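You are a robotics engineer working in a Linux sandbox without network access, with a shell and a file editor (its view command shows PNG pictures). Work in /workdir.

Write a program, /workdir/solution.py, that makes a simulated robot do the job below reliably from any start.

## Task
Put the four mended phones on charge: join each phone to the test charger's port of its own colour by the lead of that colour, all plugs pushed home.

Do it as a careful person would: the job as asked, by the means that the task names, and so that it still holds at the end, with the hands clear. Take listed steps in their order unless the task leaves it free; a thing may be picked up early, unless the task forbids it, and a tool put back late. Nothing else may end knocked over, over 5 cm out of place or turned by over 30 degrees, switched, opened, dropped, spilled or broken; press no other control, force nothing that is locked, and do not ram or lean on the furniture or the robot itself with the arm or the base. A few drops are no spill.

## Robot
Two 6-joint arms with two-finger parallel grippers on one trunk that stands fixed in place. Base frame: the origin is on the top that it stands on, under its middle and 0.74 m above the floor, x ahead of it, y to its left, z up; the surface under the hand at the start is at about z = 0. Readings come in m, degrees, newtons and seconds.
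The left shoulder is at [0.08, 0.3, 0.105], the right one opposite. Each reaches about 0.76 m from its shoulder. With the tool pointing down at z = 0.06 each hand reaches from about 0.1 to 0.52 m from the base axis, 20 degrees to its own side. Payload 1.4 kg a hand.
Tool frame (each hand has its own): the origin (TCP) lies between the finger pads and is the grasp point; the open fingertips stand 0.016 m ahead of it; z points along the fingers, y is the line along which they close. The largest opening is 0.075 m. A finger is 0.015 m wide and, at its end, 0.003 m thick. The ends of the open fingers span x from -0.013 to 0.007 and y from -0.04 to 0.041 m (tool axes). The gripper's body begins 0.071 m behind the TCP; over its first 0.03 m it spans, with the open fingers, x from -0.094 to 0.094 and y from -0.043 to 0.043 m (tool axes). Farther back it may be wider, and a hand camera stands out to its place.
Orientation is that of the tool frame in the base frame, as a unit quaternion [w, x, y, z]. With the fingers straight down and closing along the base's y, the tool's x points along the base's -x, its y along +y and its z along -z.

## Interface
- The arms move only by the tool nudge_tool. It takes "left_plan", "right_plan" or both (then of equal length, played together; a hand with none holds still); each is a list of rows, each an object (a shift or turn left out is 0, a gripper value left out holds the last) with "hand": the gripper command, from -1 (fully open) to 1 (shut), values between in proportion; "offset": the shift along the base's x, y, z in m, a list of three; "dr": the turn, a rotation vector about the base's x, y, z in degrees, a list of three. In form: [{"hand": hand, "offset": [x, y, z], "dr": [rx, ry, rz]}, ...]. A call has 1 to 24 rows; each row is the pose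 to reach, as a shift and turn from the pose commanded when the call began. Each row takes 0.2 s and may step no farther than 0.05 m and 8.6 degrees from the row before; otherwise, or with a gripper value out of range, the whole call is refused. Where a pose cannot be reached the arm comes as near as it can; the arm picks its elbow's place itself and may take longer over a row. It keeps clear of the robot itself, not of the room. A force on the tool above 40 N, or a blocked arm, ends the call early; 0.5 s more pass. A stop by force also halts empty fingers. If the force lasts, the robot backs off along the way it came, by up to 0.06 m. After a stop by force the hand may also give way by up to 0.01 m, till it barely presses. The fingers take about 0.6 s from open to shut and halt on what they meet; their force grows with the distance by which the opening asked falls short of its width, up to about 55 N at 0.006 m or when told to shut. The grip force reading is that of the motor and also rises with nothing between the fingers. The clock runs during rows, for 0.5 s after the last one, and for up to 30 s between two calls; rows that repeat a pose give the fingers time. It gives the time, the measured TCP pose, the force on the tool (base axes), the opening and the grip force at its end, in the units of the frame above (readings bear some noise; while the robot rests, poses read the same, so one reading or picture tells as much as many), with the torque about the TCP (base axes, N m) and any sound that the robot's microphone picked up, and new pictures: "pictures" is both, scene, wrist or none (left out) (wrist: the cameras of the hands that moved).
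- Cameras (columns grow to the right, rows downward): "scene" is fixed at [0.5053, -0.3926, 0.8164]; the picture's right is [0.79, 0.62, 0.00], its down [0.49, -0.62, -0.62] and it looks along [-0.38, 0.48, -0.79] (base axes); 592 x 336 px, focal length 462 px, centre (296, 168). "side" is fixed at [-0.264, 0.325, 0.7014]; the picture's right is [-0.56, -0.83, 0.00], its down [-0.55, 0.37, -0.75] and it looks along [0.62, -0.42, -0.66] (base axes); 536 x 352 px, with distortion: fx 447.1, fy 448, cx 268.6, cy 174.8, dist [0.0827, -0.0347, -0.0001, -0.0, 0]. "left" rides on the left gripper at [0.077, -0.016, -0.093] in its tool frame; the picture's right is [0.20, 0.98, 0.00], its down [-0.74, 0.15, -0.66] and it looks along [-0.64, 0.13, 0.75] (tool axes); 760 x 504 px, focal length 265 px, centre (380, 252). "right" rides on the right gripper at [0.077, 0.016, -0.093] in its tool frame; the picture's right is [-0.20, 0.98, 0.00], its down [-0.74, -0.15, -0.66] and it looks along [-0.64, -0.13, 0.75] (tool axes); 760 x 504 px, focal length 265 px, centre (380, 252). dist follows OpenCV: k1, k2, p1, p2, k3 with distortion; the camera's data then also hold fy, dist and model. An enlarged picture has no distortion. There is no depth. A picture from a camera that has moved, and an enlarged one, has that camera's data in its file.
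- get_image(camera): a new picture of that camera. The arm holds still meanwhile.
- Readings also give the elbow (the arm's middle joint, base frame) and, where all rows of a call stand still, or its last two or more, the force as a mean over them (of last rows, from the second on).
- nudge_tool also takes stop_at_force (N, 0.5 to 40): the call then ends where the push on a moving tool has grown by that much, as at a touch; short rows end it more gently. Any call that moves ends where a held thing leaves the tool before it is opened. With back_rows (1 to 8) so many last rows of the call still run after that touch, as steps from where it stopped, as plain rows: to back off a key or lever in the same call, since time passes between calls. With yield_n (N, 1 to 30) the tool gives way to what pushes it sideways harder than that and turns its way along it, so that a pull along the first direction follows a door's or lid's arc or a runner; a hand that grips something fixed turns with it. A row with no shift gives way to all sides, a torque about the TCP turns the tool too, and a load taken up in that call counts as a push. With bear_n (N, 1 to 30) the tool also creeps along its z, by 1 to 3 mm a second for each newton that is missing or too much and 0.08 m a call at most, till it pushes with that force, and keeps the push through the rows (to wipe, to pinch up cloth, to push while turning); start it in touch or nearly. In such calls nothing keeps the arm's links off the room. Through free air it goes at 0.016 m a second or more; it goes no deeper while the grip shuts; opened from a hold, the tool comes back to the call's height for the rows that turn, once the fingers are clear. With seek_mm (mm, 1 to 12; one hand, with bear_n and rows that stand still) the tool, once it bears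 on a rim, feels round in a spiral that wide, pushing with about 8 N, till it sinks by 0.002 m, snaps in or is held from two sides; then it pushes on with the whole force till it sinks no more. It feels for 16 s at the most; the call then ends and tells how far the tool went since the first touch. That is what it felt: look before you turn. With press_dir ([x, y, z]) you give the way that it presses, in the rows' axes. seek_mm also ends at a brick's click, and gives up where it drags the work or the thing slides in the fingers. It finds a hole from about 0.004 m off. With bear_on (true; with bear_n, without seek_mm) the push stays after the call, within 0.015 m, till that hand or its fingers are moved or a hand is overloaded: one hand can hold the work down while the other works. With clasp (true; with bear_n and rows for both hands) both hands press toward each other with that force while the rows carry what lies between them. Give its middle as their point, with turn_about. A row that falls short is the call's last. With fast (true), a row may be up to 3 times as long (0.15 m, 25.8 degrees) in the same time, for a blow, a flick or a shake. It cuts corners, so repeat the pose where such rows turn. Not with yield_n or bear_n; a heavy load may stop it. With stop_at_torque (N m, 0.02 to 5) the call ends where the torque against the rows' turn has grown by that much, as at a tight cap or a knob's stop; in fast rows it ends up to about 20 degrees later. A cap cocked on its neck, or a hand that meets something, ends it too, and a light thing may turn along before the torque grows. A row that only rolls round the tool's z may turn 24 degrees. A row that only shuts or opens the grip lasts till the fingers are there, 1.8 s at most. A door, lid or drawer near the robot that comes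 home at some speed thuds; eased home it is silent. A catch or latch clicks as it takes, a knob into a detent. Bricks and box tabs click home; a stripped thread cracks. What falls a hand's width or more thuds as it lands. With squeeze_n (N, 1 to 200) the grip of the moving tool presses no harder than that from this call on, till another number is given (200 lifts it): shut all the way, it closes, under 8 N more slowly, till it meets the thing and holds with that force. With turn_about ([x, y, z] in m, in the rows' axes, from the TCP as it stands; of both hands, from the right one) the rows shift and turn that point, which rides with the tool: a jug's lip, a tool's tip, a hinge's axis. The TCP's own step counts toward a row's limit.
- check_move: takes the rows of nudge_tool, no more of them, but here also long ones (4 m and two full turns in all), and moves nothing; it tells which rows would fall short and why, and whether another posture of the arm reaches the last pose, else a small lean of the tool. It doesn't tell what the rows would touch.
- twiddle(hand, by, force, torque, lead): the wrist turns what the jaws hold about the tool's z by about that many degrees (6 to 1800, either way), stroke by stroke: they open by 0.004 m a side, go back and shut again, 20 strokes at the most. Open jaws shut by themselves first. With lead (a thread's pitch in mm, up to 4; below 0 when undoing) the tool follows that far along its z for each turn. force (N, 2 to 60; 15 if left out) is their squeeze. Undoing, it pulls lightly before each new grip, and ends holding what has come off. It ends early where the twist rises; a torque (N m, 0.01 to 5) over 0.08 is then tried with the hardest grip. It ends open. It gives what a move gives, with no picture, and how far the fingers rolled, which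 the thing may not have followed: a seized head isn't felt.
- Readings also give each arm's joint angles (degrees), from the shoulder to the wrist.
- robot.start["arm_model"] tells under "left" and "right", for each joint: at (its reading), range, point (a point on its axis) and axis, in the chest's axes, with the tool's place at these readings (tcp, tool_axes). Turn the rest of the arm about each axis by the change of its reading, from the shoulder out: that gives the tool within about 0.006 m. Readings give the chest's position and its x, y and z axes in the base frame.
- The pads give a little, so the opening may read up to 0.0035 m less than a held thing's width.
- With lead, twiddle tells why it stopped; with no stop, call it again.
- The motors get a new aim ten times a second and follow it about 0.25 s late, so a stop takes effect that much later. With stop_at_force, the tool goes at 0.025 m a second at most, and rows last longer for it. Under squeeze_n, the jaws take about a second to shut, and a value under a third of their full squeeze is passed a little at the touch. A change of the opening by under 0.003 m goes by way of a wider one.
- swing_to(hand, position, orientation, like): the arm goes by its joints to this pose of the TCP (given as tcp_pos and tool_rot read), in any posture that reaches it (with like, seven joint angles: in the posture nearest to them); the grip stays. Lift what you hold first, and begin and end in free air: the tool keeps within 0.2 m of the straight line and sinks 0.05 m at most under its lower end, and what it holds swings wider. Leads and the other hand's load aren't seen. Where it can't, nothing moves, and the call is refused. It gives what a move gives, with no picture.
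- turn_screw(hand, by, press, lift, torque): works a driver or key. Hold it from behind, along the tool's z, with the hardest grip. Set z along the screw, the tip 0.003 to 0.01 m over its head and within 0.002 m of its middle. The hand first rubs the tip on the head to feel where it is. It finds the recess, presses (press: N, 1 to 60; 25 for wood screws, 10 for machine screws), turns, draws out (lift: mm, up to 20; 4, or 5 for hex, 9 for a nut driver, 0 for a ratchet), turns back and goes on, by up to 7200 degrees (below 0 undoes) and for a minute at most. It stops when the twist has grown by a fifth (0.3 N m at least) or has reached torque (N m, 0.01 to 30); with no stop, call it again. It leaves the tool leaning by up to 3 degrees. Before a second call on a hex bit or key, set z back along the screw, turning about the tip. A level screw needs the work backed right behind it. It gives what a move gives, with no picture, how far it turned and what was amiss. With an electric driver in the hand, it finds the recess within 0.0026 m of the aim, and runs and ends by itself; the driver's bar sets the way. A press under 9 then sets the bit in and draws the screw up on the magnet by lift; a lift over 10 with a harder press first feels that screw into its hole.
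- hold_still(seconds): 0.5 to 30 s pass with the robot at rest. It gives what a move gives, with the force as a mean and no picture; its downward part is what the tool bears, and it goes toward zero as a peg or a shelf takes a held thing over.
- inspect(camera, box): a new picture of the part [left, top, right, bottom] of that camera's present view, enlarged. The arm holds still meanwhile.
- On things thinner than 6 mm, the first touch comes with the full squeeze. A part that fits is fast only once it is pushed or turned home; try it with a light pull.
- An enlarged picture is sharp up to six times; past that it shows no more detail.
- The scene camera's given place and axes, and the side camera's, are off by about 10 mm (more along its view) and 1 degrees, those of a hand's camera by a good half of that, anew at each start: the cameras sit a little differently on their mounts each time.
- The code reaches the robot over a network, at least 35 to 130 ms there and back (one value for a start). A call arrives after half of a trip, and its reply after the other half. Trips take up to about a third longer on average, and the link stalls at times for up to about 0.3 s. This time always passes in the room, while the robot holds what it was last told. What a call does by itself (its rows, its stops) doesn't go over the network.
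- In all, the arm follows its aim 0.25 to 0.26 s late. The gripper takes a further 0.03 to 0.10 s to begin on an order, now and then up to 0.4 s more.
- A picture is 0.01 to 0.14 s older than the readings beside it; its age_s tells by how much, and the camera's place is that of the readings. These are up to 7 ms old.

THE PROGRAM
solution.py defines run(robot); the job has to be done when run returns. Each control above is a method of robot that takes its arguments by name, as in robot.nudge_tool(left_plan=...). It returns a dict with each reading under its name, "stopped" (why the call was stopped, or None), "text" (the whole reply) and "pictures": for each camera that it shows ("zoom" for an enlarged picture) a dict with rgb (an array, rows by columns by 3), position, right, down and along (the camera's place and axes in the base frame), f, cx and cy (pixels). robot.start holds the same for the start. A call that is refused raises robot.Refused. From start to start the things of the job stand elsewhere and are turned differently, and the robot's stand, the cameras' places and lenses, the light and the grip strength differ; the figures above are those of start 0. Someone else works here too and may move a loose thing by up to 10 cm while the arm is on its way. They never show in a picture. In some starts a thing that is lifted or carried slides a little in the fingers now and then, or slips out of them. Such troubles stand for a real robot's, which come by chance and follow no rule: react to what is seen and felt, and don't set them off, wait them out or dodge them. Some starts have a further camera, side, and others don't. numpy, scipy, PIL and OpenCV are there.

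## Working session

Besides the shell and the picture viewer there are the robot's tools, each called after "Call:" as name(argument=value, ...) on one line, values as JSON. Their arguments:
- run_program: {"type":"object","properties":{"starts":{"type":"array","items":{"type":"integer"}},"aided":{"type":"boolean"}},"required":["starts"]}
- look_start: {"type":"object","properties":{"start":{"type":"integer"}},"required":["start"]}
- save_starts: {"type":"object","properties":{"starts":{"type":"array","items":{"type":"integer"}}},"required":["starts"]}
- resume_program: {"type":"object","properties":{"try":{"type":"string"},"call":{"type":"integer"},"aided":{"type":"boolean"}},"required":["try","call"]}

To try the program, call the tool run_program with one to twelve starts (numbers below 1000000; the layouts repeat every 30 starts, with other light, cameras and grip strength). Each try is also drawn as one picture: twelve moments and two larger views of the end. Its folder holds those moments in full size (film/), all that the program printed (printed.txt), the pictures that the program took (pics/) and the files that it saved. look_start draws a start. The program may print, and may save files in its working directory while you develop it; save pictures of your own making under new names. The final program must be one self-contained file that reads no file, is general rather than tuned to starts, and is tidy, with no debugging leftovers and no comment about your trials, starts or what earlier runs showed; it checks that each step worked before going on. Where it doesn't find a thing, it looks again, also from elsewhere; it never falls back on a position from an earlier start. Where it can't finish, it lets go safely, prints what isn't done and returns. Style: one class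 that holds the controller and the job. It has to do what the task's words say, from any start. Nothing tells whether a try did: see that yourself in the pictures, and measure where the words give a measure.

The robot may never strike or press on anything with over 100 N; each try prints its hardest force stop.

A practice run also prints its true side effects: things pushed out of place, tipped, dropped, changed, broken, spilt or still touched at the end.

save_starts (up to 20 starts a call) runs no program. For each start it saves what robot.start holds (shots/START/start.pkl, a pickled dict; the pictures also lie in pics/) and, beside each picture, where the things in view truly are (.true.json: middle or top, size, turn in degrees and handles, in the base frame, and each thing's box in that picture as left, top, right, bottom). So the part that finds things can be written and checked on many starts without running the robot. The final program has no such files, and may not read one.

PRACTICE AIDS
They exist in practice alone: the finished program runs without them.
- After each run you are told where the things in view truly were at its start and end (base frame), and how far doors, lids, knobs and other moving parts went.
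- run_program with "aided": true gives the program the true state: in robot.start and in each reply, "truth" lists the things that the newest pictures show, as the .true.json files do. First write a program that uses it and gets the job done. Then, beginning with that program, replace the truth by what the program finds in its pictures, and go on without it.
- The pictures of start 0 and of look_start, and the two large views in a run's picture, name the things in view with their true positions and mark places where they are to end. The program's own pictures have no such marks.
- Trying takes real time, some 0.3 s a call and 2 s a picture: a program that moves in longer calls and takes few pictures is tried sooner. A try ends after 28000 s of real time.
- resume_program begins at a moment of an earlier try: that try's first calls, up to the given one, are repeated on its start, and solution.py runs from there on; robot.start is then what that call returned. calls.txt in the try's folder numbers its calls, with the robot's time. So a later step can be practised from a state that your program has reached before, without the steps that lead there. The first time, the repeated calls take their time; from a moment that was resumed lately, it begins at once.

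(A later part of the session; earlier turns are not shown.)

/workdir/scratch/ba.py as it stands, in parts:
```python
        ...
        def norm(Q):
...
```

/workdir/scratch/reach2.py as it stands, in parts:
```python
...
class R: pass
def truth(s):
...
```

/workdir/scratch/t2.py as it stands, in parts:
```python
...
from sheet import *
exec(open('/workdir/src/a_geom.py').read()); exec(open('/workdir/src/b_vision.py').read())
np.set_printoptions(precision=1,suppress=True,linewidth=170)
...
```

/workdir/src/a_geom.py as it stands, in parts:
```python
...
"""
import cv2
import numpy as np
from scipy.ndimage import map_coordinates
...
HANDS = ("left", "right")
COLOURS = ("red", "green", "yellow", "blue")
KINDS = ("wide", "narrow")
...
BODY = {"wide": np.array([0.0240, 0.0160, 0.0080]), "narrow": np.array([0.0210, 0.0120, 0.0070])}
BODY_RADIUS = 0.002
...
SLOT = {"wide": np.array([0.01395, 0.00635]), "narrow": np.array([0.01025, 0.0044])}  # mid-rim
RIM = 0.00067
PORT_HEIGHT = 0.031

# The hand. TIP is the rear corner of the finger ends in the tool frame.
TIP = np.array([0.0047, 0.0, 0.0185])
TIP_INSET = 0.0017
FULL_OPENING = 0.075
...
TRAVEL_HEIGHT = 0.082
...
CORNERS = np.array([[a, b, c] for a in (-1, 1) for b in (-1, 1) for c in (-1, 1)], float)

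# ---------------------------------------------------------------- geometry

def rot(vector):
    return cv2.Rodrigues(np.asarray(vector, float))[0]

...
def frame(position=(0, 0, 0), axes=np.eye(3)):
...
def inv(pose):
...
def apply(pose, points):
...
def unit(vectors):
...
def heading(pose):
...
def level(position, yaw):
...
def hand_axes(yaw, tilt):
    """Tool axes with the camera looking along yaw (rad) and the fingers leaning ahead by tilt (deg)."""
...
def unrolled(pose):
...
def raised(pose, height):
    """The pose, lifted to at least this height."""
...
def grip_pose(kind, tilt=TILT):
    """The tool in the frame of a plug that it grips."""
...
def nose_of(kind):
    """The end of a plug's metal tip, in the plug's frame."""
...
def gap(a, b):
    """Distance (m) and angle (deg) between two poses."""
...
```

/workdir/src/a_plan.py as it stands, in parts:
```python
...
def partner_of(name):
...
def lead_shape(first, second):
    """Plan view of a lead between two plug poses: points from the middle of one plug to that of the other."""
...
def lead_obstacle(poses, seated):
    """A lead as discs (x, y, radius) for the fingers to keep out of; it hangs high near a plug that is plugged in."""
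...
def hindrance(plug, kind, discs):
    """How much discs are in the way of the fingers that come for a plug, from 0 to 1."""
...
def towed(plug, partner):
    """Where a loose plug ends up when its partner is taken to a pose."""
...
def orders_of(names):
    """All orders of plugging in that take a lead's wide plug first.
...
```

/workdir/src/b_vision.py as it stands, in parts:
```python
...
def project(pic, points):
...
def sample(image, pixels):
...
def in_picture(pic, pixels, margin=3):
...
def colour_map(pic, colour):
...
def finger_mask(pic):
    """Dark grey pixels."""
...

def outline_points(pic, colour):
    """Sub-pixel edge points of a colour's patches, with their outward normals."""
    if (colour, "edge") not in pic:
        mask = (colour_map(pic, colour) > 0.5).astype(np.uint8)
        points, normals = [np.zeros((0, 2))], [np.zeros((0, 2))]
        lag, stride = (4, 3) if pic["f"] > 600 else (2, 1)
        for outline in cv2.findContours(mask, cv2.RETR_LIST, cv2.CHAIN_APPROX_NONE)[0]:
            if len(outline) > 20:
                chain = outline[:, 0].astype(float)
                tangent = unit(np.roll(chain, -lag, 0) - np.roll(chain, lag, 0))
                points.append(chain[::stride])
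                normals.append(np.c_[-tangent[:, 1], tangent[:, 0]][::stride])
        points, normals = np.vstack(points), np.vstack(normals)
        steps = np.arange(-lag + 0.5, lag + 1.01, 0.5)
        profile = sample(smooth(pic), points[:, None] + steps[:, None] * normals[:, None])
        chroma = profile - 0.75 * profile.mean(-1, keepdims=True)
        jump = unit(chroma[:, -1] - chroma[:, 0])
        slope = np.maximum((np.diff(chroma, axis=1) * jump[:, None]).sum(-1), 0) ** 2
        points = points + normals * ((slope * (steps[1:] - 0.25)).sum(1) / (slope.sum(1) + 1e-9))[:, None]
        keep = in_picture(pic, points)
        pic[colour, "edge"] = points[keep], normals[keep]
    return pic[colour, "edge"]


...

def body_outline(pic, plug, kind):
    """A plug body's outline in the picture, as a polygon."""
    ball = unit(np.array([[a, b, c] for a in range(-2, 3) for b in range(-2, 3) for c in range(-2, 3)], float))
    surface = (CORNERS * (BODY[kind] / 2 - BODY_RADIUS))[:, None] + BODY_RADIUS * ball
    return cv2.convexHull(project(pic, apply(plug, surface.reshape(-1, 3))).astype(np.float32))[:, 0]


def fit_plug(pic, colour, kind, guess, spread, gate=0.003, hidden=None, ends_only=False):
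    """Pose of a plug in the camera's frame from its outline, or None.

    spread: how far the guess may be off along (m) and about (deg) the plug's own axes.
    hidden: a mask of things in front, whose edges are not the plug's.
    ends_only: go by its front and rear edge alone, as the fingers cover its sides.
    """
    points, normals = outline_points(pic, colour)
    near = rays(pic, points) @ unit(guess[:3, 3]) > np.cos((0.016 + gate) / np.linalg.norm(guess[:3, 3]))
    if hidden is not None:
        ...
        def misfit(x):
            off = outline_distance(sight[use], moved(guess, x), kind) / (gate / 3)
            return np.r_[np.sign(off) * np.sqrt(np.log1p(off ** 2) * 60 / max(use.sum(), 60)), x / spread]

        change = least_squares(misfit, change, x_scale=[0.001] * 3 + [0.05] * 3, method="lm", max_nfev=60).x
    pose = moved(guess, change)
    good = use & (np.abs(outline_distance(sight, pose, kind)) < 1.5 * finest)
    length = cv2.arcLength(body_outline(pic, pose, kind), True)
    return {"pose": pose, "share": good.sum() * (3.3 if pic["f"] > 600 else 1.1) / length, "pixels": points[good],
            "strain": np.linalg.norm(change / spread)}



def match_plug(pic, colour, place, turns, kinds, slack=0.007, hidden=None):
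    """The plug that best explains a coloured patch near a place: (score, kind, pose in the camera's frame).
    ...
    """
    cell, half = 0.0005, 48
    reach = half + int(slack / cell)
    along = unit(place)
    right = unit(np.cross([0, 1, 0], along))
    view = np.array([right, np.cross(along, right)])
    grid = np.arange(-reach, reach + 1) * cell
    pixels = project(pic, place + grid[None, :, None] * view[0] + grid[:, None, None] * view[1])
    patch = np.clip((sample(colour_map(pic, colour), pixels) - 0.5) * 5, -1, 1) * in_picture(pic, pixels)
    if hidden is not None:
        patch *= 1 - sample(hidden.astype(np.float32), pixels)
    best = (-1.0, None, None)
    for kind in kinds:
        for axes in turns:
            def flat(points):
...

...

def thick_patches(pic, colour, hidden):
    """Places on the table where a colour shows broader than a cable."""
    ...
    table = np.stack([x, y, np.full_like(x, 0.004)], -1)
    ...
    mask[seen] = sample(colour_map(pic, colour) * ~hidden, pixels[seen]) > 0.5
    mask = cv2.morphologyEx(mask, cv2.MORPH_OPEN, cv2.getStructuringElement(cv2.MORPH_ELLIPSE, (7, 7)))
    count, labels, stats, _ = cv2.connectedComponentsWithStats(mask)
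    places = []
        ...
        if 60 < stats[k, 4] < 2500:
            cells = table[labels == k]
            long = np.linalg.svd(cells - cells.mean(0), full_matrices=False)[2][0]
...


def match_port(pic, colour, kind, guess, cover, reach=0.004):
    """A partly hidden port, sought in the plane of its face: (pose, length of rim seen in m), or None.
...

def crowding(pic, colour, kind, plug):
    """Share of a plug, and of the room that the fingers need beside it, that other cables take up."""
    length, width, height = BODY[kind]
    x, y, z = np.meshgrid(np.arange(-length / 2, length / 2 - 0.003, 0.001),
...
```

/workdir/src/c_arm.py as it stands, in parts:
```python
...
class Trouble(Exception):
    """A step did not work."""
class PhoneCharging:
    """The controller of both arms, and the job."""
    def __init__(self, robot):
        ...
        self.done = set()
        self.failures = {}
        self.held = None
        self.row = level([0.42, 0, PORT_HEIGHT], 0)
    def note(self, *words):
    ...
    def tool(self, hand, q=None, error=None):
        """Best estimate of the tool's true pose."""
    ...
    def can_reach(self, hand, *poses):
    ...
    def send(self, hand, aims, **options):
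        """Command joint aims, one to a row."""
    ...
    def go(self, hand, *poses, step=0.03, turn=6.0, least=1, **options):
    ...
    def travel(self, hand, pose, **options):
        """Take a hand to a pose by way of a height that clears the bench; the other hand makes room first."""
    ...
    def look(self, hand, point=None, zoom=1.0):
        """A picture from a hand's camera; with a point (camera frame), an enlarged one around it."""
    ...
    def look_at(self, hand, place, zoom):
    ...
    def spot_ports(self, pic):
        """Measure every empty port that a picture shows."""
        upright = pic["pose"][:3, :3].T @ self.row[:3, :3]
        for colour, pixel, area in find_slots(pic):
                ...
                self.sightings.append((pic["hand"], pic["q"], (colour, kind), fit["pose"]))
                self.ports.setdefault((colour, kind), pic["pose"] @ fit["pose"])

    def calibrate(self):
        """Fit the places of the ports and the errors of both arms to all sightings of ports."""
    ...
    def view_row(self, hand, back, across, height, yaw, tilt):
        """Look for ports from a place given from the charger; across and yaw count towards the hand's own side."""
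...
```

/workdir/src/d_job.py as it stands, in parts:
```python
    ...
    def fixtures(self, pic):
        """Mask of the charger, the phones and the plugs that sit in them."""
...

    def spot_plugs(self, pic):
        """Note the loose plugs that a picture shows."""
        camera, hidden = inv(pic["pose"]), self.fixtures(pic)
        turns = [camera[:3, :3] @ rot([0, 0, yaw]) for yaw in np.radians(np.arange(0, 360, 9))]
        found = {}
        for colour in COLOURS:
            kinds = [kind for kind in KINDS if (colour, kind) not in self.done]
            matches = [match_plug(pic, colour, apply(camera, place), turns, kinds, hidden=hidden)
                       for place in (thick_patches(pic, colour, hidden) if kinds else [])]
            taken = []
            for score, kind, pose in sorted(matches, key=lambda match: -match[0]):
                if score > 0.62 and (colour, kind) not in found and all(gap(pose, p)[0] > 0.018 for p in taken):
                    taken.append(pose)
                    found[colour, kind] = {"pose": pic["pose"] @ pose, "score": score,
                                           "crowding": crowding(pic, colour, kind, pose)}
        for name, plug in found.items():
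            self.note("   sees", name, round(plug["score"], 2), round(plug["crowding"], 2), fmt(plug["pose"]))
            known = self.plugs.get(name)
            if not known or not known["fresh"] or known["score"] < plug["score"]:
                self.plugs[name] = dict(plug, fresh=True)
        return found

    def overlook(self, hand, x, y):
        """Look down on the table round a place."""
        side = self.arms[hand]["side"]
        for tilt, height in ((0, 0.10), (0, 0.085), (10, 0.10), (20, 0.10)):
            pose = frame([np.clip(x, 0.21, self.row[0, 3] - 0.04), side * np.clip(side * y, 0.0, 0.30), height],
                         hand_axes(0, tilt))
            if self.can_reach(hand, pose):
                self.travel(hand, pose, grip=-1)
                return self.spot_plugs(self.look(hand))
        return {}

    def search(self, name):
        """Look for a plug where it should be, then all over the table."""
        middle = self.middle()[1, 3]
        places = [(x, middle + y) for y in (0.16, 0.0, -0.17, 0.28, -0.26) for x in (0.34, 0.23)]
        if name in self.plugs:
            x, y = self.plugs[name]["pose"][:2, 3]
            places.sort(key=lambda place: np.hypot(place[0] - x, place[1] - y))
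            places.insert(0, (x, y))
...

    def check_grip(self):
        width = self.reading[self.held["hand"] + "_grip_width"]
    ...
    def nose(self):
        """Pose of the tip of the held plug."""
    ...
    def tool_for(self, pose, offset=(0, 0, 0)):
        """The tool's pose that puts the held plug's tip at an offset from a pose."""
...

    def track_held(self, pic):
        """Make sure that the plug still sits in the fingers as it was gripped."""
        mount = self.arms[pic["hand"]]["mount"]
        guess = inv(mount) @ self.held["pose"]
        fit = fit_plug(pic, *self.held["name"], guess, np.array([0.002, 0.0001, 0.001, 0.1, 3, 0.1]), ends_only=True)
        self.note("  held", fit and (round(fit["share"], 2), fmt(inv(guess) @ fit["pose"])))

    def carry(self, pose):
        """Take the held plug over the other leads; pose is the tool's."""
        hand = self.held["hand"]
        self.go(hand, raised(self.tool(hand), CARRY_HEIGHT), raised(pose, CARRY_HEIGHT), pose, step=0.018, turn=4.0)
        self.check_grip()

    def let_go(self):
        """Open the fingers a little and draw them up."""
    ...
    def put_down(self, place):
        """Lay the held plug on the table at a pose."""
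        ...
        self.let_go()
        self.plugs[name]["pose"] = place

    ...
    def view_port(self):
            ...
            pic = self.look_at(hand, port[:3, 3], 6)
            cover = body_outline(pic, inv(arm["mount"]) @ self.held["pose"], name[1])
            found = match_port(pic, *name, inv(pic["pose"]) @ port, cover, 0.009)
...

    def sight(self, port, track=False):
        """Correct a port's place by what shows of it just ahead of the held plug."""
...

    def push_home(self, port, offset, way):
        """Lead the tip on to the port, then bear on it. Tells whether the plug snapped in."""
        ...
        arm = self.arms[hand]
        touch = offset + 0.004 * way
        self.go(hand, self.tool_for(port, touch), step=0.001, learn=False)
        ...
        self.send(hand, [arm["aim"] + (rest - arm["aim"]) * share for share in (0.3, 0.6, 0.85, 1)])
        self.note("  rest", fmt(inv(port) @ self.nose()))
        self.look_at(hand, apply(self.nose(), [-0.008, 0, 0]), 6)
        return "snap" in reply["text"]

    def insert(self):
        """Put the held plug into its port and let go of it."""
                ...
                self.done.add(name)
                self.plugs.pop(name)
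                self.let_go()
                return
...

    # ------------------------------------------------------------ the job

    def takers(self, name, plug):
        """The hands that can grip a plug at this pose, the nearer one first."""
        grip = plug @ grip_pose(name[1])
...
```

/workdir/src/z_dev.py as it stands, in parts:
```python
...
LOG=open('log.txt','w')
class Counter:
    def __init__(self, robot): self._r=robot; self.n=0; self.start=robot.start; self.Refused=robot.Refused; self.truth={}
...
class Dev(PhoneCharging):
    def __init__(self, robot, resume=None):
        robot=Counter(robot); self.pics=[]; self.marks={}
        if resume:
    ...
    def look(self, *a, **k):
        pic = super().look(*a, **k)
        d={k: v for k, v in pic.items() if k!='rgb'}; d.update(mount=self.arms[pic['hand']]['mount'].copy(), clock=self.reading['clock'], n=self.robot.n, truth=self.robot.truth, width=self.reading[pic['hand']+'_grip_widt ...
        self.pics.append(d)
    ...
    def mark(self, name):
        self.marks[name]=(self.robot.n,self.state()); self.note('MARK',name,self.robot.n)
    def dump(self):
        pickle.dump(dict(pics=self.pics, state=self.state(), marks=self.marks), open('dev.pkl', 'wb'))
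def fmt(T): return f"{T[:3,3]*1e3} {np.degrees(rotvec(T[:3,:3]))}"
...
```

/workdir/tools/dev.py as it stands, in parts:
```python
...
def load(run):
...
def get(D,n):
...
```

```bash
cd /workdir; cat > src/e_plan.py <<'E'

    # ------------------------------------------------------------ choosing the next move

    def seat(self, name):
        """Pose of a plug that is pushed home."""
        return self.ports[name] @ frame([-BODY[name[1]][0] / 2, 0, 0])

    def takers(self, name, plug):
        """The hands that can grip a plug at this pose, the nearer one first."""
        key = name[1], plug.round(3).tobytes()
        if key not in self.reach:
            grip = plug @ grip_pose(name[1])
            self.reach[key] = [hand for hand in HANDS[::1 if plug[1, 3] > 0 else -1]
                               if self.can_reach(hand, grip, raised(grip, TRAVEL_HEIGHT))]
        return self.reach[key]

    def carriers(self, name, plug, place=None):
        """The hands that can take a plug from this pose to a place, or else into its port; the best one first."""
        place = frame([0.015, 0, 0]) @ self.seat(name) if place is None else place
        hands = [hand for hand in self.takers(name, plug) if hand in self.takers(name, place)]
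        return sorted(hands, key=lambda hand: -self.arms[hand]["side"] * (plug[1, 3] + 2 * place[1, 3]))

    def obstacle(self, colour, loose, seated):
        """A lead as discs, given the poses of the loose plugs and the names of those that are plugged in.

        As long as the lead lies as it was seen, the pictures tell; otherwise its shape is reckoned.
        """
        names = [(colour, kind) for kind in KINDS]
        high = [name in seated for name in names]
        poses = [self.seat(name) if name in seated else loose.get(name) for name in names]
        unmoved = all(name in self.done if name in seated else loose.get(name) is self.plugs.get(name)
                      for name in names)
        if (unmoved and not any(high)) or any(pose is None for pose in poses):
            return self.cables[colour]
        if high.count(True) == 1 and not unmoved:
            poses[high[0]] = towed(poses[high[0]], poses[high[1]])
        discs = lead_obstacle(poses, high)
        return np.vstack([self.cables[colour], discs[discs[:, 2] > 0.0095]]) if unmoved else discs

    def objections(self, name, plug, loose, seated, leads):
        """What each lead holds against gripping a plug at this pose, and against taking it to its port."""
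        grip, carry = np.zeros((2, len(COLOURS)))
        partner, across = partner_of(name), self.ports[name][1, 3]
        for k, colour in enumerate(COLOURS):
            ends = [self.ports[colour, kind][1, 3] for kind in KINDS if (colour, kind) in seated]
            if colour != name[0]:
                grip[k] = (2.5, 3.0, 5.0)[len(ends)] * hindrance(plug, name[1], leads[colour])
                carry[k] = 3.0 * (len(ends) == 2 and min(ends) < across < max(ends))
                continue
            carry[k] = 0.0 if self.carriers(name, plug) else 3.0
            if partner in seated:
                grip[k] = 3.0 * hindrance(plug, name[1], lead_obstacle([self.seat(partner), plug], [True, False])[:8])
            elif partner in loose:
                other = loose[partner]
                grip[k] = 2.5 * hindrance(plug, name[1], np.array([[*other[:2, 3], 0.008]]))
                carry[k] += np.interp((other[1, 3] - across) * self.side_of(partner), [0.015, 0.035], [3.0, 0.0])
                carry[k] += 6.0 * gap(other, towed(other, self.seat(name)))[0]
        return grip, carry

    def side_of(self, name):
        """Whether a plug lay to the left (1) or right (-1) of its partner at first; its cable is untwisted so."""
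        wide, narrow = (self.plugs.get((name[0], kind)) for kind in KINDS)
        if name[0] not in self.sides and wide is not None and narrow is not None:
            self.sides[name[0]] = np.sign(apply(inv(wide), narrow[:3, 3])[1])
        return self.sides.get(name[0], 0) * (1 if name[1] == "narrow" else -1)

    def outlook(self, loose, seated):
        """The trouble ahead if the loose plugs are plugged in from where they lie, in the best order."""
        names = tuple(sorted(loose))
        if not names:
            return 0.0
        table = np.zeros((len(names), len(COLOURS), 4))
        for state in range(4):
            then = seated | {name for name in names if state & (1 + KINDS.index(name[1]))}
            leads = {colour: self.obstacle(colour, loose, then) for colour in COLOURS}
            for k, name in enumerate(names):
                partner, plug = partner_of(name), loose[name]
                if name[1] == "narrow" and partner not in self.done:
                    plug = towed(plug, self.seat(partner))
                table[k, :, state] = sum(self.objections(name, plug, loose, then, leads))
        return table[np.arange(len(names))[:, None], np.arange(len(COLOURS)), orders_of(names)].sum((1, 2)).min()

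    def resting_places(self, name):
        """Places on the table for a plug, on its own side of its partner and within the cable's reach."""
        partner = partner_of(name)
        other = self.seat(partner) if partner in self.done else self.plugs.get(partner, self.plugs[name])
        for back in (0.075, 0.11, 0.145, 0.18):
            for across in np.arange(-0.26, 0.29, 0.02):
                place = self.middle() @ frame([-back, across, BODY[name[1]][2] / 2 - PORT_HEIGHT])
                if ((place[1, 3] - other[1, 3]) * self.side_of(name) > 0.04 and gap(place, other)[0] < TETHER
                        and gap(place, self.plugs[name])[0] > 0.02 and self.carriers(name, self.plugs[name], place)):
                    yield place

    def next_move(self):
        """The best next move: (name of a plug, place to lay it or None to plug it in), or None."""
        loose, done = self.plugs, self.done
        leads = {colour: self.obstacle(colour, loose, done) for colour in COLOURS}
        moves, fetch = [], {}
        for name, plug in loose.items():
            grip, carry = self.objections(name, plug, loose, done, leads)
            fetch[name] = 2.5 * grip.sum() + self.setbacks[name]
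            if self.carriers(name, plug) and (name[1] == "wide" or partner_of(name) in done):
                rest = {key: pose for key, pose in loose.items() if key != name}
                habit = 0.1 * self.arms[self.carriers(name, plug)[0]]["parked"] - 0.15 * (partner_of(name) in done)
                moves.append((fetch[name] + habit + carry.sum() + self.outlook(rest, done | {name}), name, None))
        for name, plug in loose.items():
            for place in self.resting_places(name):
                cost = fetch[name] + 1.0 + 0.7 * self.shifts[name] + 2.0 * gap(place, plug)[0]
                cost += self.objections(name, place, loose, done, leads)[0].sum()
                if not moves or cost < min(move[0] for move in moves):
                    moves.append((cost + self.outlook({**loose, name: place}, done), name, place))
        self.note("PLAN", [(round(c, 1), n[0][0] + n[1][0], p is not None) for c, n, p in sorted(moves, key=lambda m: m[0])[:4]])
        return min(moves, key=lambda move: move[0])[1:] if moves else None

    # ------------------------------------------------------------ the job

    def make(self, name, place):
        """Plug a plug in, or lay it at a place; where that fails, the plug goes back to where it lay."""
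        hand = self.carriers(name, self.plugs[name], place)[0]
        self.note("MOVE", hand, name, fmt(self.plugs[name]), "->", place is not None and fmt(place))
        try:
            self.pick(hand, name)
            if place is None:
                self.insert()
            else:
                self.put_down(place)
                self.shifts[name] += 1
            for key in self.setbacks:
                self.setbacks[key] /= 2
        except Trouble as trouble:
            self.note("TROUBLE", trouble)
            self.setbacks[name] += 1.0
            self.put_back()
        self.scores.clear()

    def put_back(self):
        """Lay a held plug back where it was picked up, or just let go if it is no longer held properly."""
        if self.held:
            try:
                self.check_grip()
                self.put_down(self.plugs[self.held["name"]])
            except Trouble:
                if self.held:
                    self.let_go()

    def work(self):
        """Look, choose a move and make it, till all plugs are in."""
        for _ in range(40):
            if len(self.done) == len(self.ports):
                self.check_ports()
                if len(self.done) == len(self.ports):
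                    return
            for _ in range(6):
                self.find_missing()
                move = self.next_move()
                if move is None or move[0] in self.scores:
                    break
                self.look_for(move[0], self.carriers(move[0], self.plugs[move[0]], move[1])[0])
            if move is None:
                return
            if move[0] in self.plugs:
                self.make(*move)
                self.checkpoint()
                if partner_of(move[0]) in self.plugs:
                    self.look_for(partner_of(move[0]))

    def checkpoint(self):
        pass
E
python3 - <<'E'
s=open('/workdir/src/a_geom.py').read()
s=s.replace("import cv2\n","from collections import Counter\nfrom functools import lru_cache\nfrom itertools import permutations\n\nimport cv2\n")
s=s.replace("PORT_HEIGHT = 0.031\n","PORT_HEIGHT = 0.031\nCABLE_LENGTH = 0.30\nTETHER = 0.195  # farther apart than this, one plug tows the other\n")
s=s.replace("float)\n\n\n# ---------------------------------------------------------------- geometry","float)\nTABLE = np.stack(np.meshgrid(np.arange(0.05, 0.50, 0.001), np.arange(-0.50, 0.55, 0.001), 0.004), -1)[:, :, 0]\n\n\n# ---------------------------------------------------------------- geometry")
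open('/workdir/src/a_geom.py','w').write(s)

s=open('/workdir/src/b_vision.py').read()
s=s[:s.index("\n\ndef crowding(")]+"\n"
s=s.replace('''def outline_points(pic, colour):
    """Sub-pixel edge points of a colour's patches, with their outward normals."""
    if (colour, "edge") not in pic:
        mask = (colour_map(pic, colour) > 0.5).astype(np.uint8)''','''def other_colours(pic, colour):
    return np.any([colour_map(pic, other) > 0.6 for other in COLOURS if other != colour], 0)


def outline_points(pic, colour, cut):
    """Sub-pixel edge points of a colour's patches, with their outward normals."""
    if (colour, cut) not in pic:
        mask = (colour_map(pic, colour) > cut).astype(np.uint8)''').replace('pic[colour, "edge"]','pic[colour, cut]')
s=s.replace('''def fit_plug(pic, colour, kind, guess, spread, gate=0.003, hidden=None, ends_only=False):
''','''def fit_plug(pic, colour, kind, guess, spread, **options):
    """The best of the fits of a plug's outline; its top may mirror the room and look pale."""
    best = None
    for cut in (0.5, 0.33, 0.18):
        fit = fit_outline(pic, colour, kind, guess, np.array(spread), cut, **options)
        if fit and (not best or fit["share"] > 1.05 * best["share"]):
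            best = fit
    return best


def fit_outline(pic, colour, kind, guess, spread, cut, gate=0.003, hidden=None, ends_only=False):
''').replace("outline_points(pic, colour)\n","outline_points(pic, colour, cut)\n")
s=s.replace('''    return {"pose": pose, "share": good.sum() * (3.3 if pic["f"] > 600 else 1.1) / length, "pixels": points[good],
            "strain": np.linalg.norm(change / spread)}

''','''    return {"pose": pose, "share": good.sum() * (3.3 if pic["f"] > 600 else 1.1) / length, "pixels": points[good]}
''')
s=s.replace("(sample(colour_map(pic, colour), pixels) - 0.5) * 5","(sample(colour_map(pic, colour), pixels) - (0.3 if colour == \"blue\" else 0.5)) * 5")
i=s.index("def thick_patches("); j=s.index("    mask = cv2.morphologyEx(mask, cv2.MORPH_OPEN, cv2.getStructuringElement(cv2.MORPH_ELLIPSE, (7, 7)))")
s=s[:i]+'''def table_view(pic, hidden):
    """Which cells of the table a picture shows, and for each colour those that have it."""
    points = apply(inv(pic["pose"]), TABLE)
    pixels = project(pic, points)
    seen = in_picture(pic, pixels) & (points[..., 2] > 0.03)
    seen &= np.linalg.norm(TABLE - pic["pose"][:3, 3], axis=-1) < 1.8 * pic["pose"][2, 3]
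    seen[seen] = sample(hidden.astype(np.float32), pixels[seen]) < 0.5
    masks = {colour: np.zeros(seen.shape, np.uint8) for colour in COLOURS}
    for colour, mask in masks.items():
        mask[seen] = sample(colour_map(pic, colour), pixels[seen]) > 0.5
    return seen, masks


def thick_patches(mask):
    """Places on the table where a colour's mask is broader than a cable."""
'''+s[j:]
s=s.replace("cells = table[labels == k]","cells = TABLE[labels == k]")
s=s.replace('''def body_outline(pic, plug, kind):
    """A plug body's outline in the picture, as a polygon."""''','''def body_outline(pic, plug, kind, tip=False):
    """A plug body's outline in the picture, as a polygon; on request with its metal tip."""''')
s=s.replace('''    surface = (CORNERS * (BODY[kind] / 2 - BODY_RADIUS))[:, None] + BODY_RADIUS * ball
    return cv2.convexHull(project(pic, apply(plug, surface.reshape(-1, 3))).astype(np.float32))[:, 0]''','''    surface = ((CORNERS * (BODY[kind] / 2 - BODY_RADIUS))[:, None] + BODY_RADIUS * ball).reshape(-1, 3)
    if tip:
        surface = np.vstack([surface, apply(nose_of(kind), CORNERS * np.r_[0.001, SLOT[kind] / 2])])
    return cv2.convexHull(project(pic, apply(plug, surface)).astype(np.float32))[:, 0]''')
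open('/workdir/src/b_vision.py','w').write(s)

s=open('/workdir/src/c_arm.py').read()
s=s.replace('''        self.failures = {}
''','''        self.scores = {}  # of the plugs that were seen since the last move
        self.cables = {colour: np.zeros((0, 3)) for colour in COLOURS}
        self.sides = {}
        self.reach = {}
        self.setbacks = Counter()
        self.shifts = Counter()
        self.searched = False
''')
s=s.replace('''        """Measure every empty port that a picture shows."""
''','''        """Measure every empty port that a picture shows; a port that is empty is not done."""
''').replace('''                self.ports.setdefault((colour, kind), pic["pose"] @ fit["pose"])
''','''                self.ports.setdefault((colour, kind), pic["pose"] @ fit["pose"])
                self.done.discard((colour, kind))
''')
open('/workdir/src/c_arm.py','w').write(s)

s=open('/workdir/src/d_job.py').read()
i=s.index("    def spot_plugs("); j=s.index("    def check_grip(")
s=s[:i]+'''    def spot_plugs(self, pic):
        """Note the cables and the loose plugs that a picture shows."""
        camera, hidden = inv(pic["pose"]), self.fixtures(pic)
        seen, masks = table_view(pic, hidden | finger_mask(pic))
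        turns = [camera[:3, :3] @ rot([0, 0, yaw]) for yaw in np.radians(np.arange(0, 360, 9))]
        for colour, mask in masks.items():
            cells = np.round((self.cables[colour][:, :2] - TABLE[0, 0, :2]) / 0.001).astype(int)
            discs = TABLE[::2, ::2][mask[::2, ::2] > 0] * [1, 1, 0]
            self.cables[colour] = np.vstack([self.cables[colour][~seen[cells[:, 1], cells[:, 0]]], discs])
            kinds = [kind for kind in KINDS if (colour, kind) not in self.done]
            cover = hidden | other_colours(pic, colour)
            matches = [match_plug(pic, colour, apply(camera, place), turns, kinds, hidden=cover)
                       for place in (thick_patches(mask) if kinds else [])]
            found = {}
            for score, kind, pose in sorted(matches, key=lambda match: -match[0]):
                pose = pic["pose"] @ pose
                if score > 0.62 and kind not in found and all(gap(pose, other)[0] > 0.018 for other in found.values()):
                    found[kind] = pose
                    self.note_plug((colour, kind), pose, score - 0.5 * gap(pose, pic["pose"])[0])

    def note_plug(self, name, pose, score):
        """Keep the best sighting of a plug since the last move; of two names for one thing the better one wins."""
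        partner = partner_of(name)
        twin = partner in self.plugs and gap(self.plugs[partner], pose)[0] < 0.012
        self.note("   sees", name, round(score, 2), fmt(pose))
        if score > max(self.scores.get(name, 0), twin * self.scores.get(partner, 0)):
            self.plugs[name] = level([*pose[:2, 3], BODY[name[1]][2] / 2], heading(pose))
            self.scores[name] = score
            if twin:
                self.forget(partner)

    def forget(self, name):
        self.plugs.pop(name, None)
        self.scores.pop(name, None)

    def overlook(self, hand, x, y):
        """Look down on the table round a place."""
        side = self.arms[hand]["side"]
        for tilt, height in ((0, 0.10), (0, 0.085), (10, 0.10), (20, 0.10)):
            pose = frame([np.clip(x, 0.21, self.row[0, 3] - 0.06), side * np.clip(side * y, -0.03, 0.30), height],
                         hand_axes(0, tilt))
            if self.can_reach(hand, pose):
                self.travel(hand, pose, grip=-1)
                return self.spot_plugs(self.look(hand))

    def looker(self, y):
        """The hand to look at a place with: the one at work, if it gets there."""
        active = [hand for hand, arm in self.arms.items() if not arm["parked"] and arm["side"] * y > -0.08]
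        return active[0] if active else HANDS[int(y < 0)]

    def look_for(self, name, hand=None):
        """Look at a plug's last place, and forget the plug if it is not there."""
        x, y = self.plugs[name][:2, 3]
        self.overlook(hand or self.looker(y), x - 0.01, y)
        if name not in self.scores:
            self.forget(name)

    def find_missing(self):
        """Look all over the table for plugs whose place is not known."""
        middle = self.middle()
        for back, y in ((0.10, -0.20), (0.10, -0.06), (0.10, 0.08), (0.10, 0.22), (0.19, 0.22), (0.19, 0.08),
                        (0.19, -0.06), (0.19, -0.20), (0.10, -0.32), (0.06, -0.13), (0.06, 0.0), (0.06, 0.15),
                        (0.10, 0.34)):
            if self.searched or len(self.plugs) + len(self.done) == len(self.ports):
                return
            self.overlook(self.looker(middle[1, 3] + y), middle[0, 3] - back, middle[1, 3] + y)
        self.searched = True

    def check_ports(self):
        """Look at all ports again; those that turn out empty are no longer counted as done."""
        for hand in HANDS:
            for across in (0.02, 0.17):
                self.view_row(hand, 0.05, across, 0.09, 0, 25)

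    # ------------------------------------------------------------ handling a plug

    def measure_plug(self, hand, name, plug, zoom, slack):
        """A close look at a plug that lies near this pose; gives its pose."""
        colour, kind = name
        pic = self.look_at(hand, plug[:3, 3], zoom)
        guess, cover = inv(pic["pose"]) @ plug, other_colours(pic, colour)
        turns = [guess[:3, :3] @ rot([0, 0, yaw]) for yaw in np.radians(np.arange(-16, 17, 4))]
        score, _, pose = match_plug(pic, colour, guess[:3, 3], turns, [kind], slack, cover)
        cover |= finger_mask(pic) & (colour_map(pic, colour) < 0.15)
        fit = fit_plug(pic, colour, kind, pose, [0.005, 0.005, 0.003, 3, 1, 8], hidden=cover)
        if not fit or fit["share"] < 0.5:
            leaning = fit_plug(pic, colour, kind, pose, [0.005, 0.005, 0.005, 20, 6, 8], hidden=cover)
            fit = leaning if leaning and leaning["share"] > 0.55 else fit
        self.note("  close", round(score, 2), fit and (round(fit["share"], 2), fmt(pic["pose"] @ fit["pose"])))
        if score < 0.55 or not fit or fit["share"] < 0.3:
            raise Trouble("the plug is not where it was")
        return unrolled(pic["pose"] @ fit["pose"])

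    def pick(self, hand, name):
        """Grip a plug across its body, with the fingertips on the table, and lift it."""
        arm, kind, plug = self.arms[hand], name[1], self.plugs[name]
        grip, sink = grip_pose(kind), 0.004
        self.travel(hand, frame([0, 0, 0.03]) @ plug @ grip, grip=1 - 2 * (BODY[kind][1] + 0.013) / FULL_OPENING)
        plug = self.measure_plug(hand, name, plug, 3.5, 0.018)
        for attempt in range(3):
            self.go(hand, frame([0, 0, 0.012]) @ plug @ grip, frame([0, 0, -sink]) @ plug @ grip,
                    step=0.004, learn=False)
            plug = self.measure_plug(hand, name, plug, 4.5, 0.008)
            off = apply(inv(plug) @ self.tool(hand), TIP) - apply(grip, TIP)
            self.note("  down", off * 1e3, fmt(inv(plug @ grip) @ self.tool(hand)))
            if abs(off[0]) < 0.003 and abs(off[1]) < 0.004 and off[2] < 0.0025:
                break
            if off[2] > 0.007 or attempt == 2:
                raise Trouble("the fingers do not get round the plug")
            sink += 0.003 * (off[2] > 0.002)
        held = inv(self.tool(hand)) @ plug
        held = frame(held[:3, 3] * [1, 0, 1], rot([0, np.arctan2(held[0, 2], held[0, 0]), 0]))
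        self.held = {"hand": hand, "name": name, "pose": held}
        self.cables[name[0]] = np.zeros((0, 3))
        self.searched = False
        self.send(hand, [arm["aim"]] * 3, grip=1)
        self.check_grip()
        self.go(hand, frame([-0.012, 0, 0.018]) @ self.tool(hand), step=0.008, learn=False)

'''+s[j:]
i=s.index("    def track_held("); j=s.index("    def carry(")
s=s[:i]+'''    def track_held(self, pic):
        """Follow a small slip of the plug in the fingers, as far as it shows across the line of sight."""
        mount = self.arms[pic["hand"]]["mount"]
        guess = inv(mount) @ self.held["pose"]
        fit = fit_plug(pic, *self.held["name"], guess, [0.002, 0.0001, 0.001, 0.1, 3, 0.1], ends_only=True)
        slip = fit and fit["pose"][:3, 3] - guess[:3, 3]
        slip = fit and slip - (slip @ unit(guess[:3, 3])) * unit(guess[:3, 3])
        self.note("  held", fit and (round(fit["share"], 2), round(np.linalg.norm(slip) * 1e3, 1), fmt(inv(guess) @ fit["pose"])))
        if not fit or fit["share"] < 0.1 or np.linalg.norm(slip) > 0.0025:
            raise Trouble("the plug has slipped in the fingers")
        self.held["pose"] = mount @ frame(slip) @ guess

'''+s[j:]
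s=s.replace('self.plugs[name]["pose"] = place','self.plugs[name] = place')
s=s.replace('''cover = body_outline(pic, inv(arm["mount"]) @ self.held["pose"], name[1])''','''cover = body_outline(pic, inv(arm["mount"]) @ self.held["pose"], name[1], tip=True)''')
i=s.index("    def sight("); j=s.index("    def push_home(")
s=s[:i]+'''    def sight(self, port, pic, reach):
        """Correct a port's place by what shows of it between the fingers, ahead of the held plug."""
        name = self.held["name"]
        cover = body_outline(pic, inv(self.arms[pic["hand"]]["mount"]) @ self.held["pose"], name[1], tip=True)
        found = match_port(pic, *name, inv(pic["pose"]) @ port, cover, reach)
        self.note("  sight", found and (round(found[1] * 1e3), fmt(inv(port) @ pic["pose"] @ found[0])))
        if found and found[1] > 0.009:
            port = pic["pose"] @ found[0]
        self.note("    nose", fmt(inv(port) @ self.nose()))
        return port

    def line_up(self, port, offset):
        """Bring the plug's tip on to the line of sight through its port.

        An error in depth does no harm along that line. Gives the port's corrected pose and the line's direction.
        """
        hand = self.held["hand"]
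        way = port[:3, :3].T @ (self.nose()[:3, 3] - self.camera(hand)[:3, 3])
        way /= way[0]
        gate = offset - 0.005 * way
        height = max(0.0, (inv(port) @ self.nose())[2, 3] - 0.002)
        self.go(hand, self.tool_for(port, [-0.026, 0, height]), self.tool_for(port, [-0.024, gate[1], 0]),
                self.tool_for(port, [-0.018, gate[1], 0]), step=0.003)
        pic = self.look_at(hand, apply(self.nose(), [-0.008, 0, 0]), 6)
        self.track_held(pic)
        port = self.sight(port, pic, 0.004)
        self.go(hand, self.tool_for(port, [-0.012, gate[1], 0.0005]), step=0.0015)
        port = self.sight(port, self.look_at(hand, apply(self.nose(), [-0.008, 0, 0]), 6), 0.002)
        for attempt in range(4):
            back = [self.tool_for(port, gate - [0.007, 0, 0])] * bool(attempt)
            self.go(hand, *back, self.tool_for(port, gate), step=0.0015)
            miss = (inv(port) @ self.nose())[:3, 3] - gate
            self.note("    gate", fmt(inv(port) @ self.nose()))
            if np.linalg.norm(miss - miss[0] * way) < 0.0008 + 0.0002 * attempt:
                break
        return port, way

'''+s[j:]
s=s.replace('''        self.note("  rest", fmt(inv(port) @ self.nose()))
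        self.look_at(hand, apply(self.nose(), [-0.008, 0, 0]), 6)
''','''        self.note("  rest", fmt(inv(port) @ self.nose()))
''')
s=s.replace("touch = offset + 0.004 * way","touch = offset + (0.005 if kind == \"wide\" else 0.003) * way")
s=s.replace("self.plugs.pop(name)\n","self.forget(name)\n")
s=s[:s.index("\n    # ------------------------------------------------------------ the job")]
open('/workdir/src/d_job.py','w').write(s)
s=open('/workdir/src/z_dev.py').read()
s=s.replace("class Counter:","class Link:").replace("robot=Counter(robot)","robot=Link(robot)")
s=s.replace("    def dump(self):","    def checkpoint(self):\n        self.mark(f'm{len(self.marks)}'); self.dump()\n    def dump(self):")
s=s.replace("d={k: v for k, v in pic.items() if k!='rgb'}","d={k: v for k, v in pic.items() if k!='rgb'}")
open('/workdir/src/z_dev.py','w').write(s)
E
cat > scratch/plan1.py <<'E'
exec(open('/workdir/scratch/reach2.py').read().split("if __name__")[0])
def setup(s):
    r=R(); r.start=pickle.load(open(f'/workdir/shots/{s}/start.pkl','rb')); j=PhoneCharging(r); T=truth(s)
    ph=([(T[c+' phone']['centre'],c) for c in off if c+' phone' in T]+[([0.459,0.275],'green')])[0]; fx=ph[0][0]-0.074; cy=ph[0][1]-off[ph[1]]
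    j.row=level([fx,0,0.031],0)
    for c in COLOURS:
        for k in KINDS:
            j.ports[c,k]=level([fx,cy+(off if k=='narrow' else offw)[c],0.031],0)
            t=T[f'{k} {c} plug']; j.plugs[c,k]=level(t['centre'],np.radians(t['yaw']+90))
    return j,fx,cy
def cables(j):
    for c in COLOURS:
        P=[j.seat((c,k)) if (c,k) in j.done else j.plugs[c,k] for k in KINDS]
        pts=lead_shape(*P); t=np.linspace(0,len(pts)-1,150); pts=np.c_[[np.interp(t,np.arange(len(pts)),pts[:,a]) for a in (0,1)]].T
        j.cables[c]=np.vstack([np.c_[pts,np.full(150,0.002)]]+[[[*p[:2,3],0.007]] for p in P])
for s in map(int,sys.argv[1:]):
    j,fx,cy=setup(s); out=[]; log=[]; j.note=lambda *w: log.append(w); t0=time.time()
    for _ in range(16):
        if not j.plugs: break
        cables(j); m=j.next_move(); name,place=m; cost=log[-1][1][0][0]
        p=partner_of(name)
        if place is None:
            out.append(f"{name[0][0].upper()}{name[1][0]}"+(f"{cost}" if cost>1.2 else '')); j.done.add(name); j.plugs.pop(name)
            if p in j.plugs: j.plugs[p]=towed(j.plugs[p],j.seat(name))
        else:
            out.append(f"{name[0][0]}{name[1][0]}>({(place[1,3]-cy)*1e3:.0f},{(fx-place[0,3])*1e3:.0f}){cost}"); j.plugs[name]=place; j.shifts[name]+=1
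    print(s,len(out),*out,f'{time.time()-t0:.0f}s',flush=True)
E
(python3 scratch/plan1.py $(seq 0 14) > scratch/pl_a.txt 2>&1 & python3 scratch/plan1.py $(seq 15 29) > scratch/pl_b.txt 2>&1; wait); cat scratch/pl_a.txt scratch/pl_b.txt
```

```text
0 9 yn>(60,180)1.5 Rw Rn Gw Gn Yw Bw Bn Yn 5s
1 10 gw>(-40,145)5.1 Yw4.0 yn>(40,180)1.8 Rw Rn Gw Gn Bw Bn Yn 8s
2 10 yn>(80,180)7.6 gn>(-100,75)5.0 Rw4.0 Gw4.0 Gn3.8 Bw4.0 Bn3.8 Yw4.9 Yn3.2 Rn3.5 12s
3 9 gn>(-20,145)1.5 Bw Bn Yw Yn Gw Rw Rn Gn 5s
4 10 gn>(-60,180)4.5 yn>(120,75)1.4 Gw Yw Bw Bn Yn Rw Rn Gn 8s
5 9 Gw3.8 gn>(-40,180)1.7 Bw Bn Yw Yn Rw Rn Gn 5s
6 10 gn>(-20,145)4.1 yn>(160,145)1.4 Yw Gw Bw Bn Yn Rw Rn Gn 9s
7 10 gn>(-60,180)4.6 yn>(200,145)2.1 Gw Yw Bw Bn Yn Rw Rn Gn 6s
8 10 yn>(60,180)4.4 gw>(-60,75)1.4 Yw Rw Rn Gw Gn Bw Bn Yn 5s
9 12 yn>(120,180)9.8 bw>(-80,75)7.1 bn>(-140,110)4.8 Gw3.8 Yw3.8 yn>(40,180)2.1 Rw Rn Bw Gn Bn Yn 11s
10 9 yn>(40,180)1.5 Rw Rn Yw Gw Gn Bw Bn Yn 3s
11 9 gn>(-60,180)2.1 Gw Bw Bn Yw Yn Rw Rn Gn 3s
12 10 yn>(20,145)3.8 yw>(-140,75)1.3 Rw Rn Gw Gn Yw Bw Bn Yn 5s
13 9 yn>(140,75)1.6 Gw Yw Bw Bn Yn Rw Rn Gn 3s
14 10 gn>(-60,180)4.9 yn>(80,75)1.8 Bw Bn Yw Yn Rw Rn Gw Gn 5s
15 10 gw>(-60,75)4.7 Yw3.7 yn>(40,180)1.4 Rw Rn Gw Gn Bw Bn Yn 8s
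16 10 gn>(-60,180)4.9 yn>(160,145)2.1 Gw Bw Bn Yw Yn Rw Rn Gn 7s
17 10 yw>(-60,110)4.7 yn>(40,180)1.3 Rw Rn Gw Gn Yw Bw Bn Yn 7s
18 9 yn>(40,180)1.2 Rw Rn Gw Gn Yw Bw Bn Yn 5s
19 12 yn>(100,180)8.3 gw>(-40,145)5.6 rn>(240,75)4.4 Yw3.4 yn>(40,180)2.0 Rw Rn Gw Gn Bw Bn Yn 13s
20 9 gn>(-40,75)1.4 Gw Rw Rn Gn Yw Bw Bn Yn 3s
21 10 yw>(-60,75)3.9 yn>(60,180)1.8 Rw Rn Gw Yw Gn Bw Bn Yn 5s
22 10 gw>(-60,75)5.7 Yw4.7 yn>(40,180)1.3 Rw Rn Gw Gn Bw Bn Yn 7s
23 9 yn>(40,180)1.2 Rw Rn Gw Gn Bw Bn Yw Yn 3s
24 10 yn>(60,180)4.7 yw>(-0,110)1.6 Rw Rn Gw Gn Yw Bw Bn Yn 6s
25 11 yw>(60,75)6.3 rn>(200,145)4.3 Gw3.3 gn>(-40,180)1.2 Yw Bw Bn Yn Rw Rn Gn 8s
26 10 yn>(100,180)5.4 Gw4.4 gn>(-40,180)1.8 Bw Bn Yw Yn Rw Rn Gn 6s
27 11 yn>(100,180)6.7 rn>(240,75)4.8 Yw3.7 Rw3.6 yn>(60,180)2.6 Rn Gw1.5 Bw Gn Bn Yn 9s
28 10 yn>(120,180)5.5 Gw4.2 gn>(-40,180)1.7 Yw Bw Bn Yn Rw Rn Gn 6s
29 9 yn>(40,180)1.2 Rw Rn Gw Gn Yw Bw Bn Yn 3s
```

```bash
cd /workdir; ls; ls src tools scratch | head -100; wc -l src/*.py; cat mk.sh
```

```text
__pycache__
mk.sh
pics
runs
scratch
shots
solution.py
src
start0
tools
scratch:
a.png
b.png
ba.py
ba2.py
bl.py
c1.py
e1.py
e10.py
e11.py
e2.py
e3.py
e4.py
e5.py
e6.py
e7.py
e8.py
e9.py
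lay.py
o1.py
p2.py
p3.py
p4.py
p5.py
pf.py
pl_a.txt
pl_b.txt
plan1.py
reach.py
reach2.py
t1.py
t2.py
t3.py
t4.py
t5.py
t6.py
t7.py
top.py

src:
a_geom.py
a_plan.py
b_vision.py
c_arm.py
d_job.py
e_plan.py
z_dev.py

tools:
dev.py
ins.py
plib.py
plot.py
sheet.py
show.py
sn.py
v0.py
  160 src/a_geom.py
   59 src/a_plan.py
  360 src/b_vision.py
  324 src/c_arm.py
  284 src/d_job.py
  168 src/e_plan.py
   53 src/z_dev.py
 1408 total
#!/bin/bash
cd /workdir; cat src/[a-y]_*.py src/z_dev.py "$@" > solution.py; python3 -m py_compile solution.py; date
```

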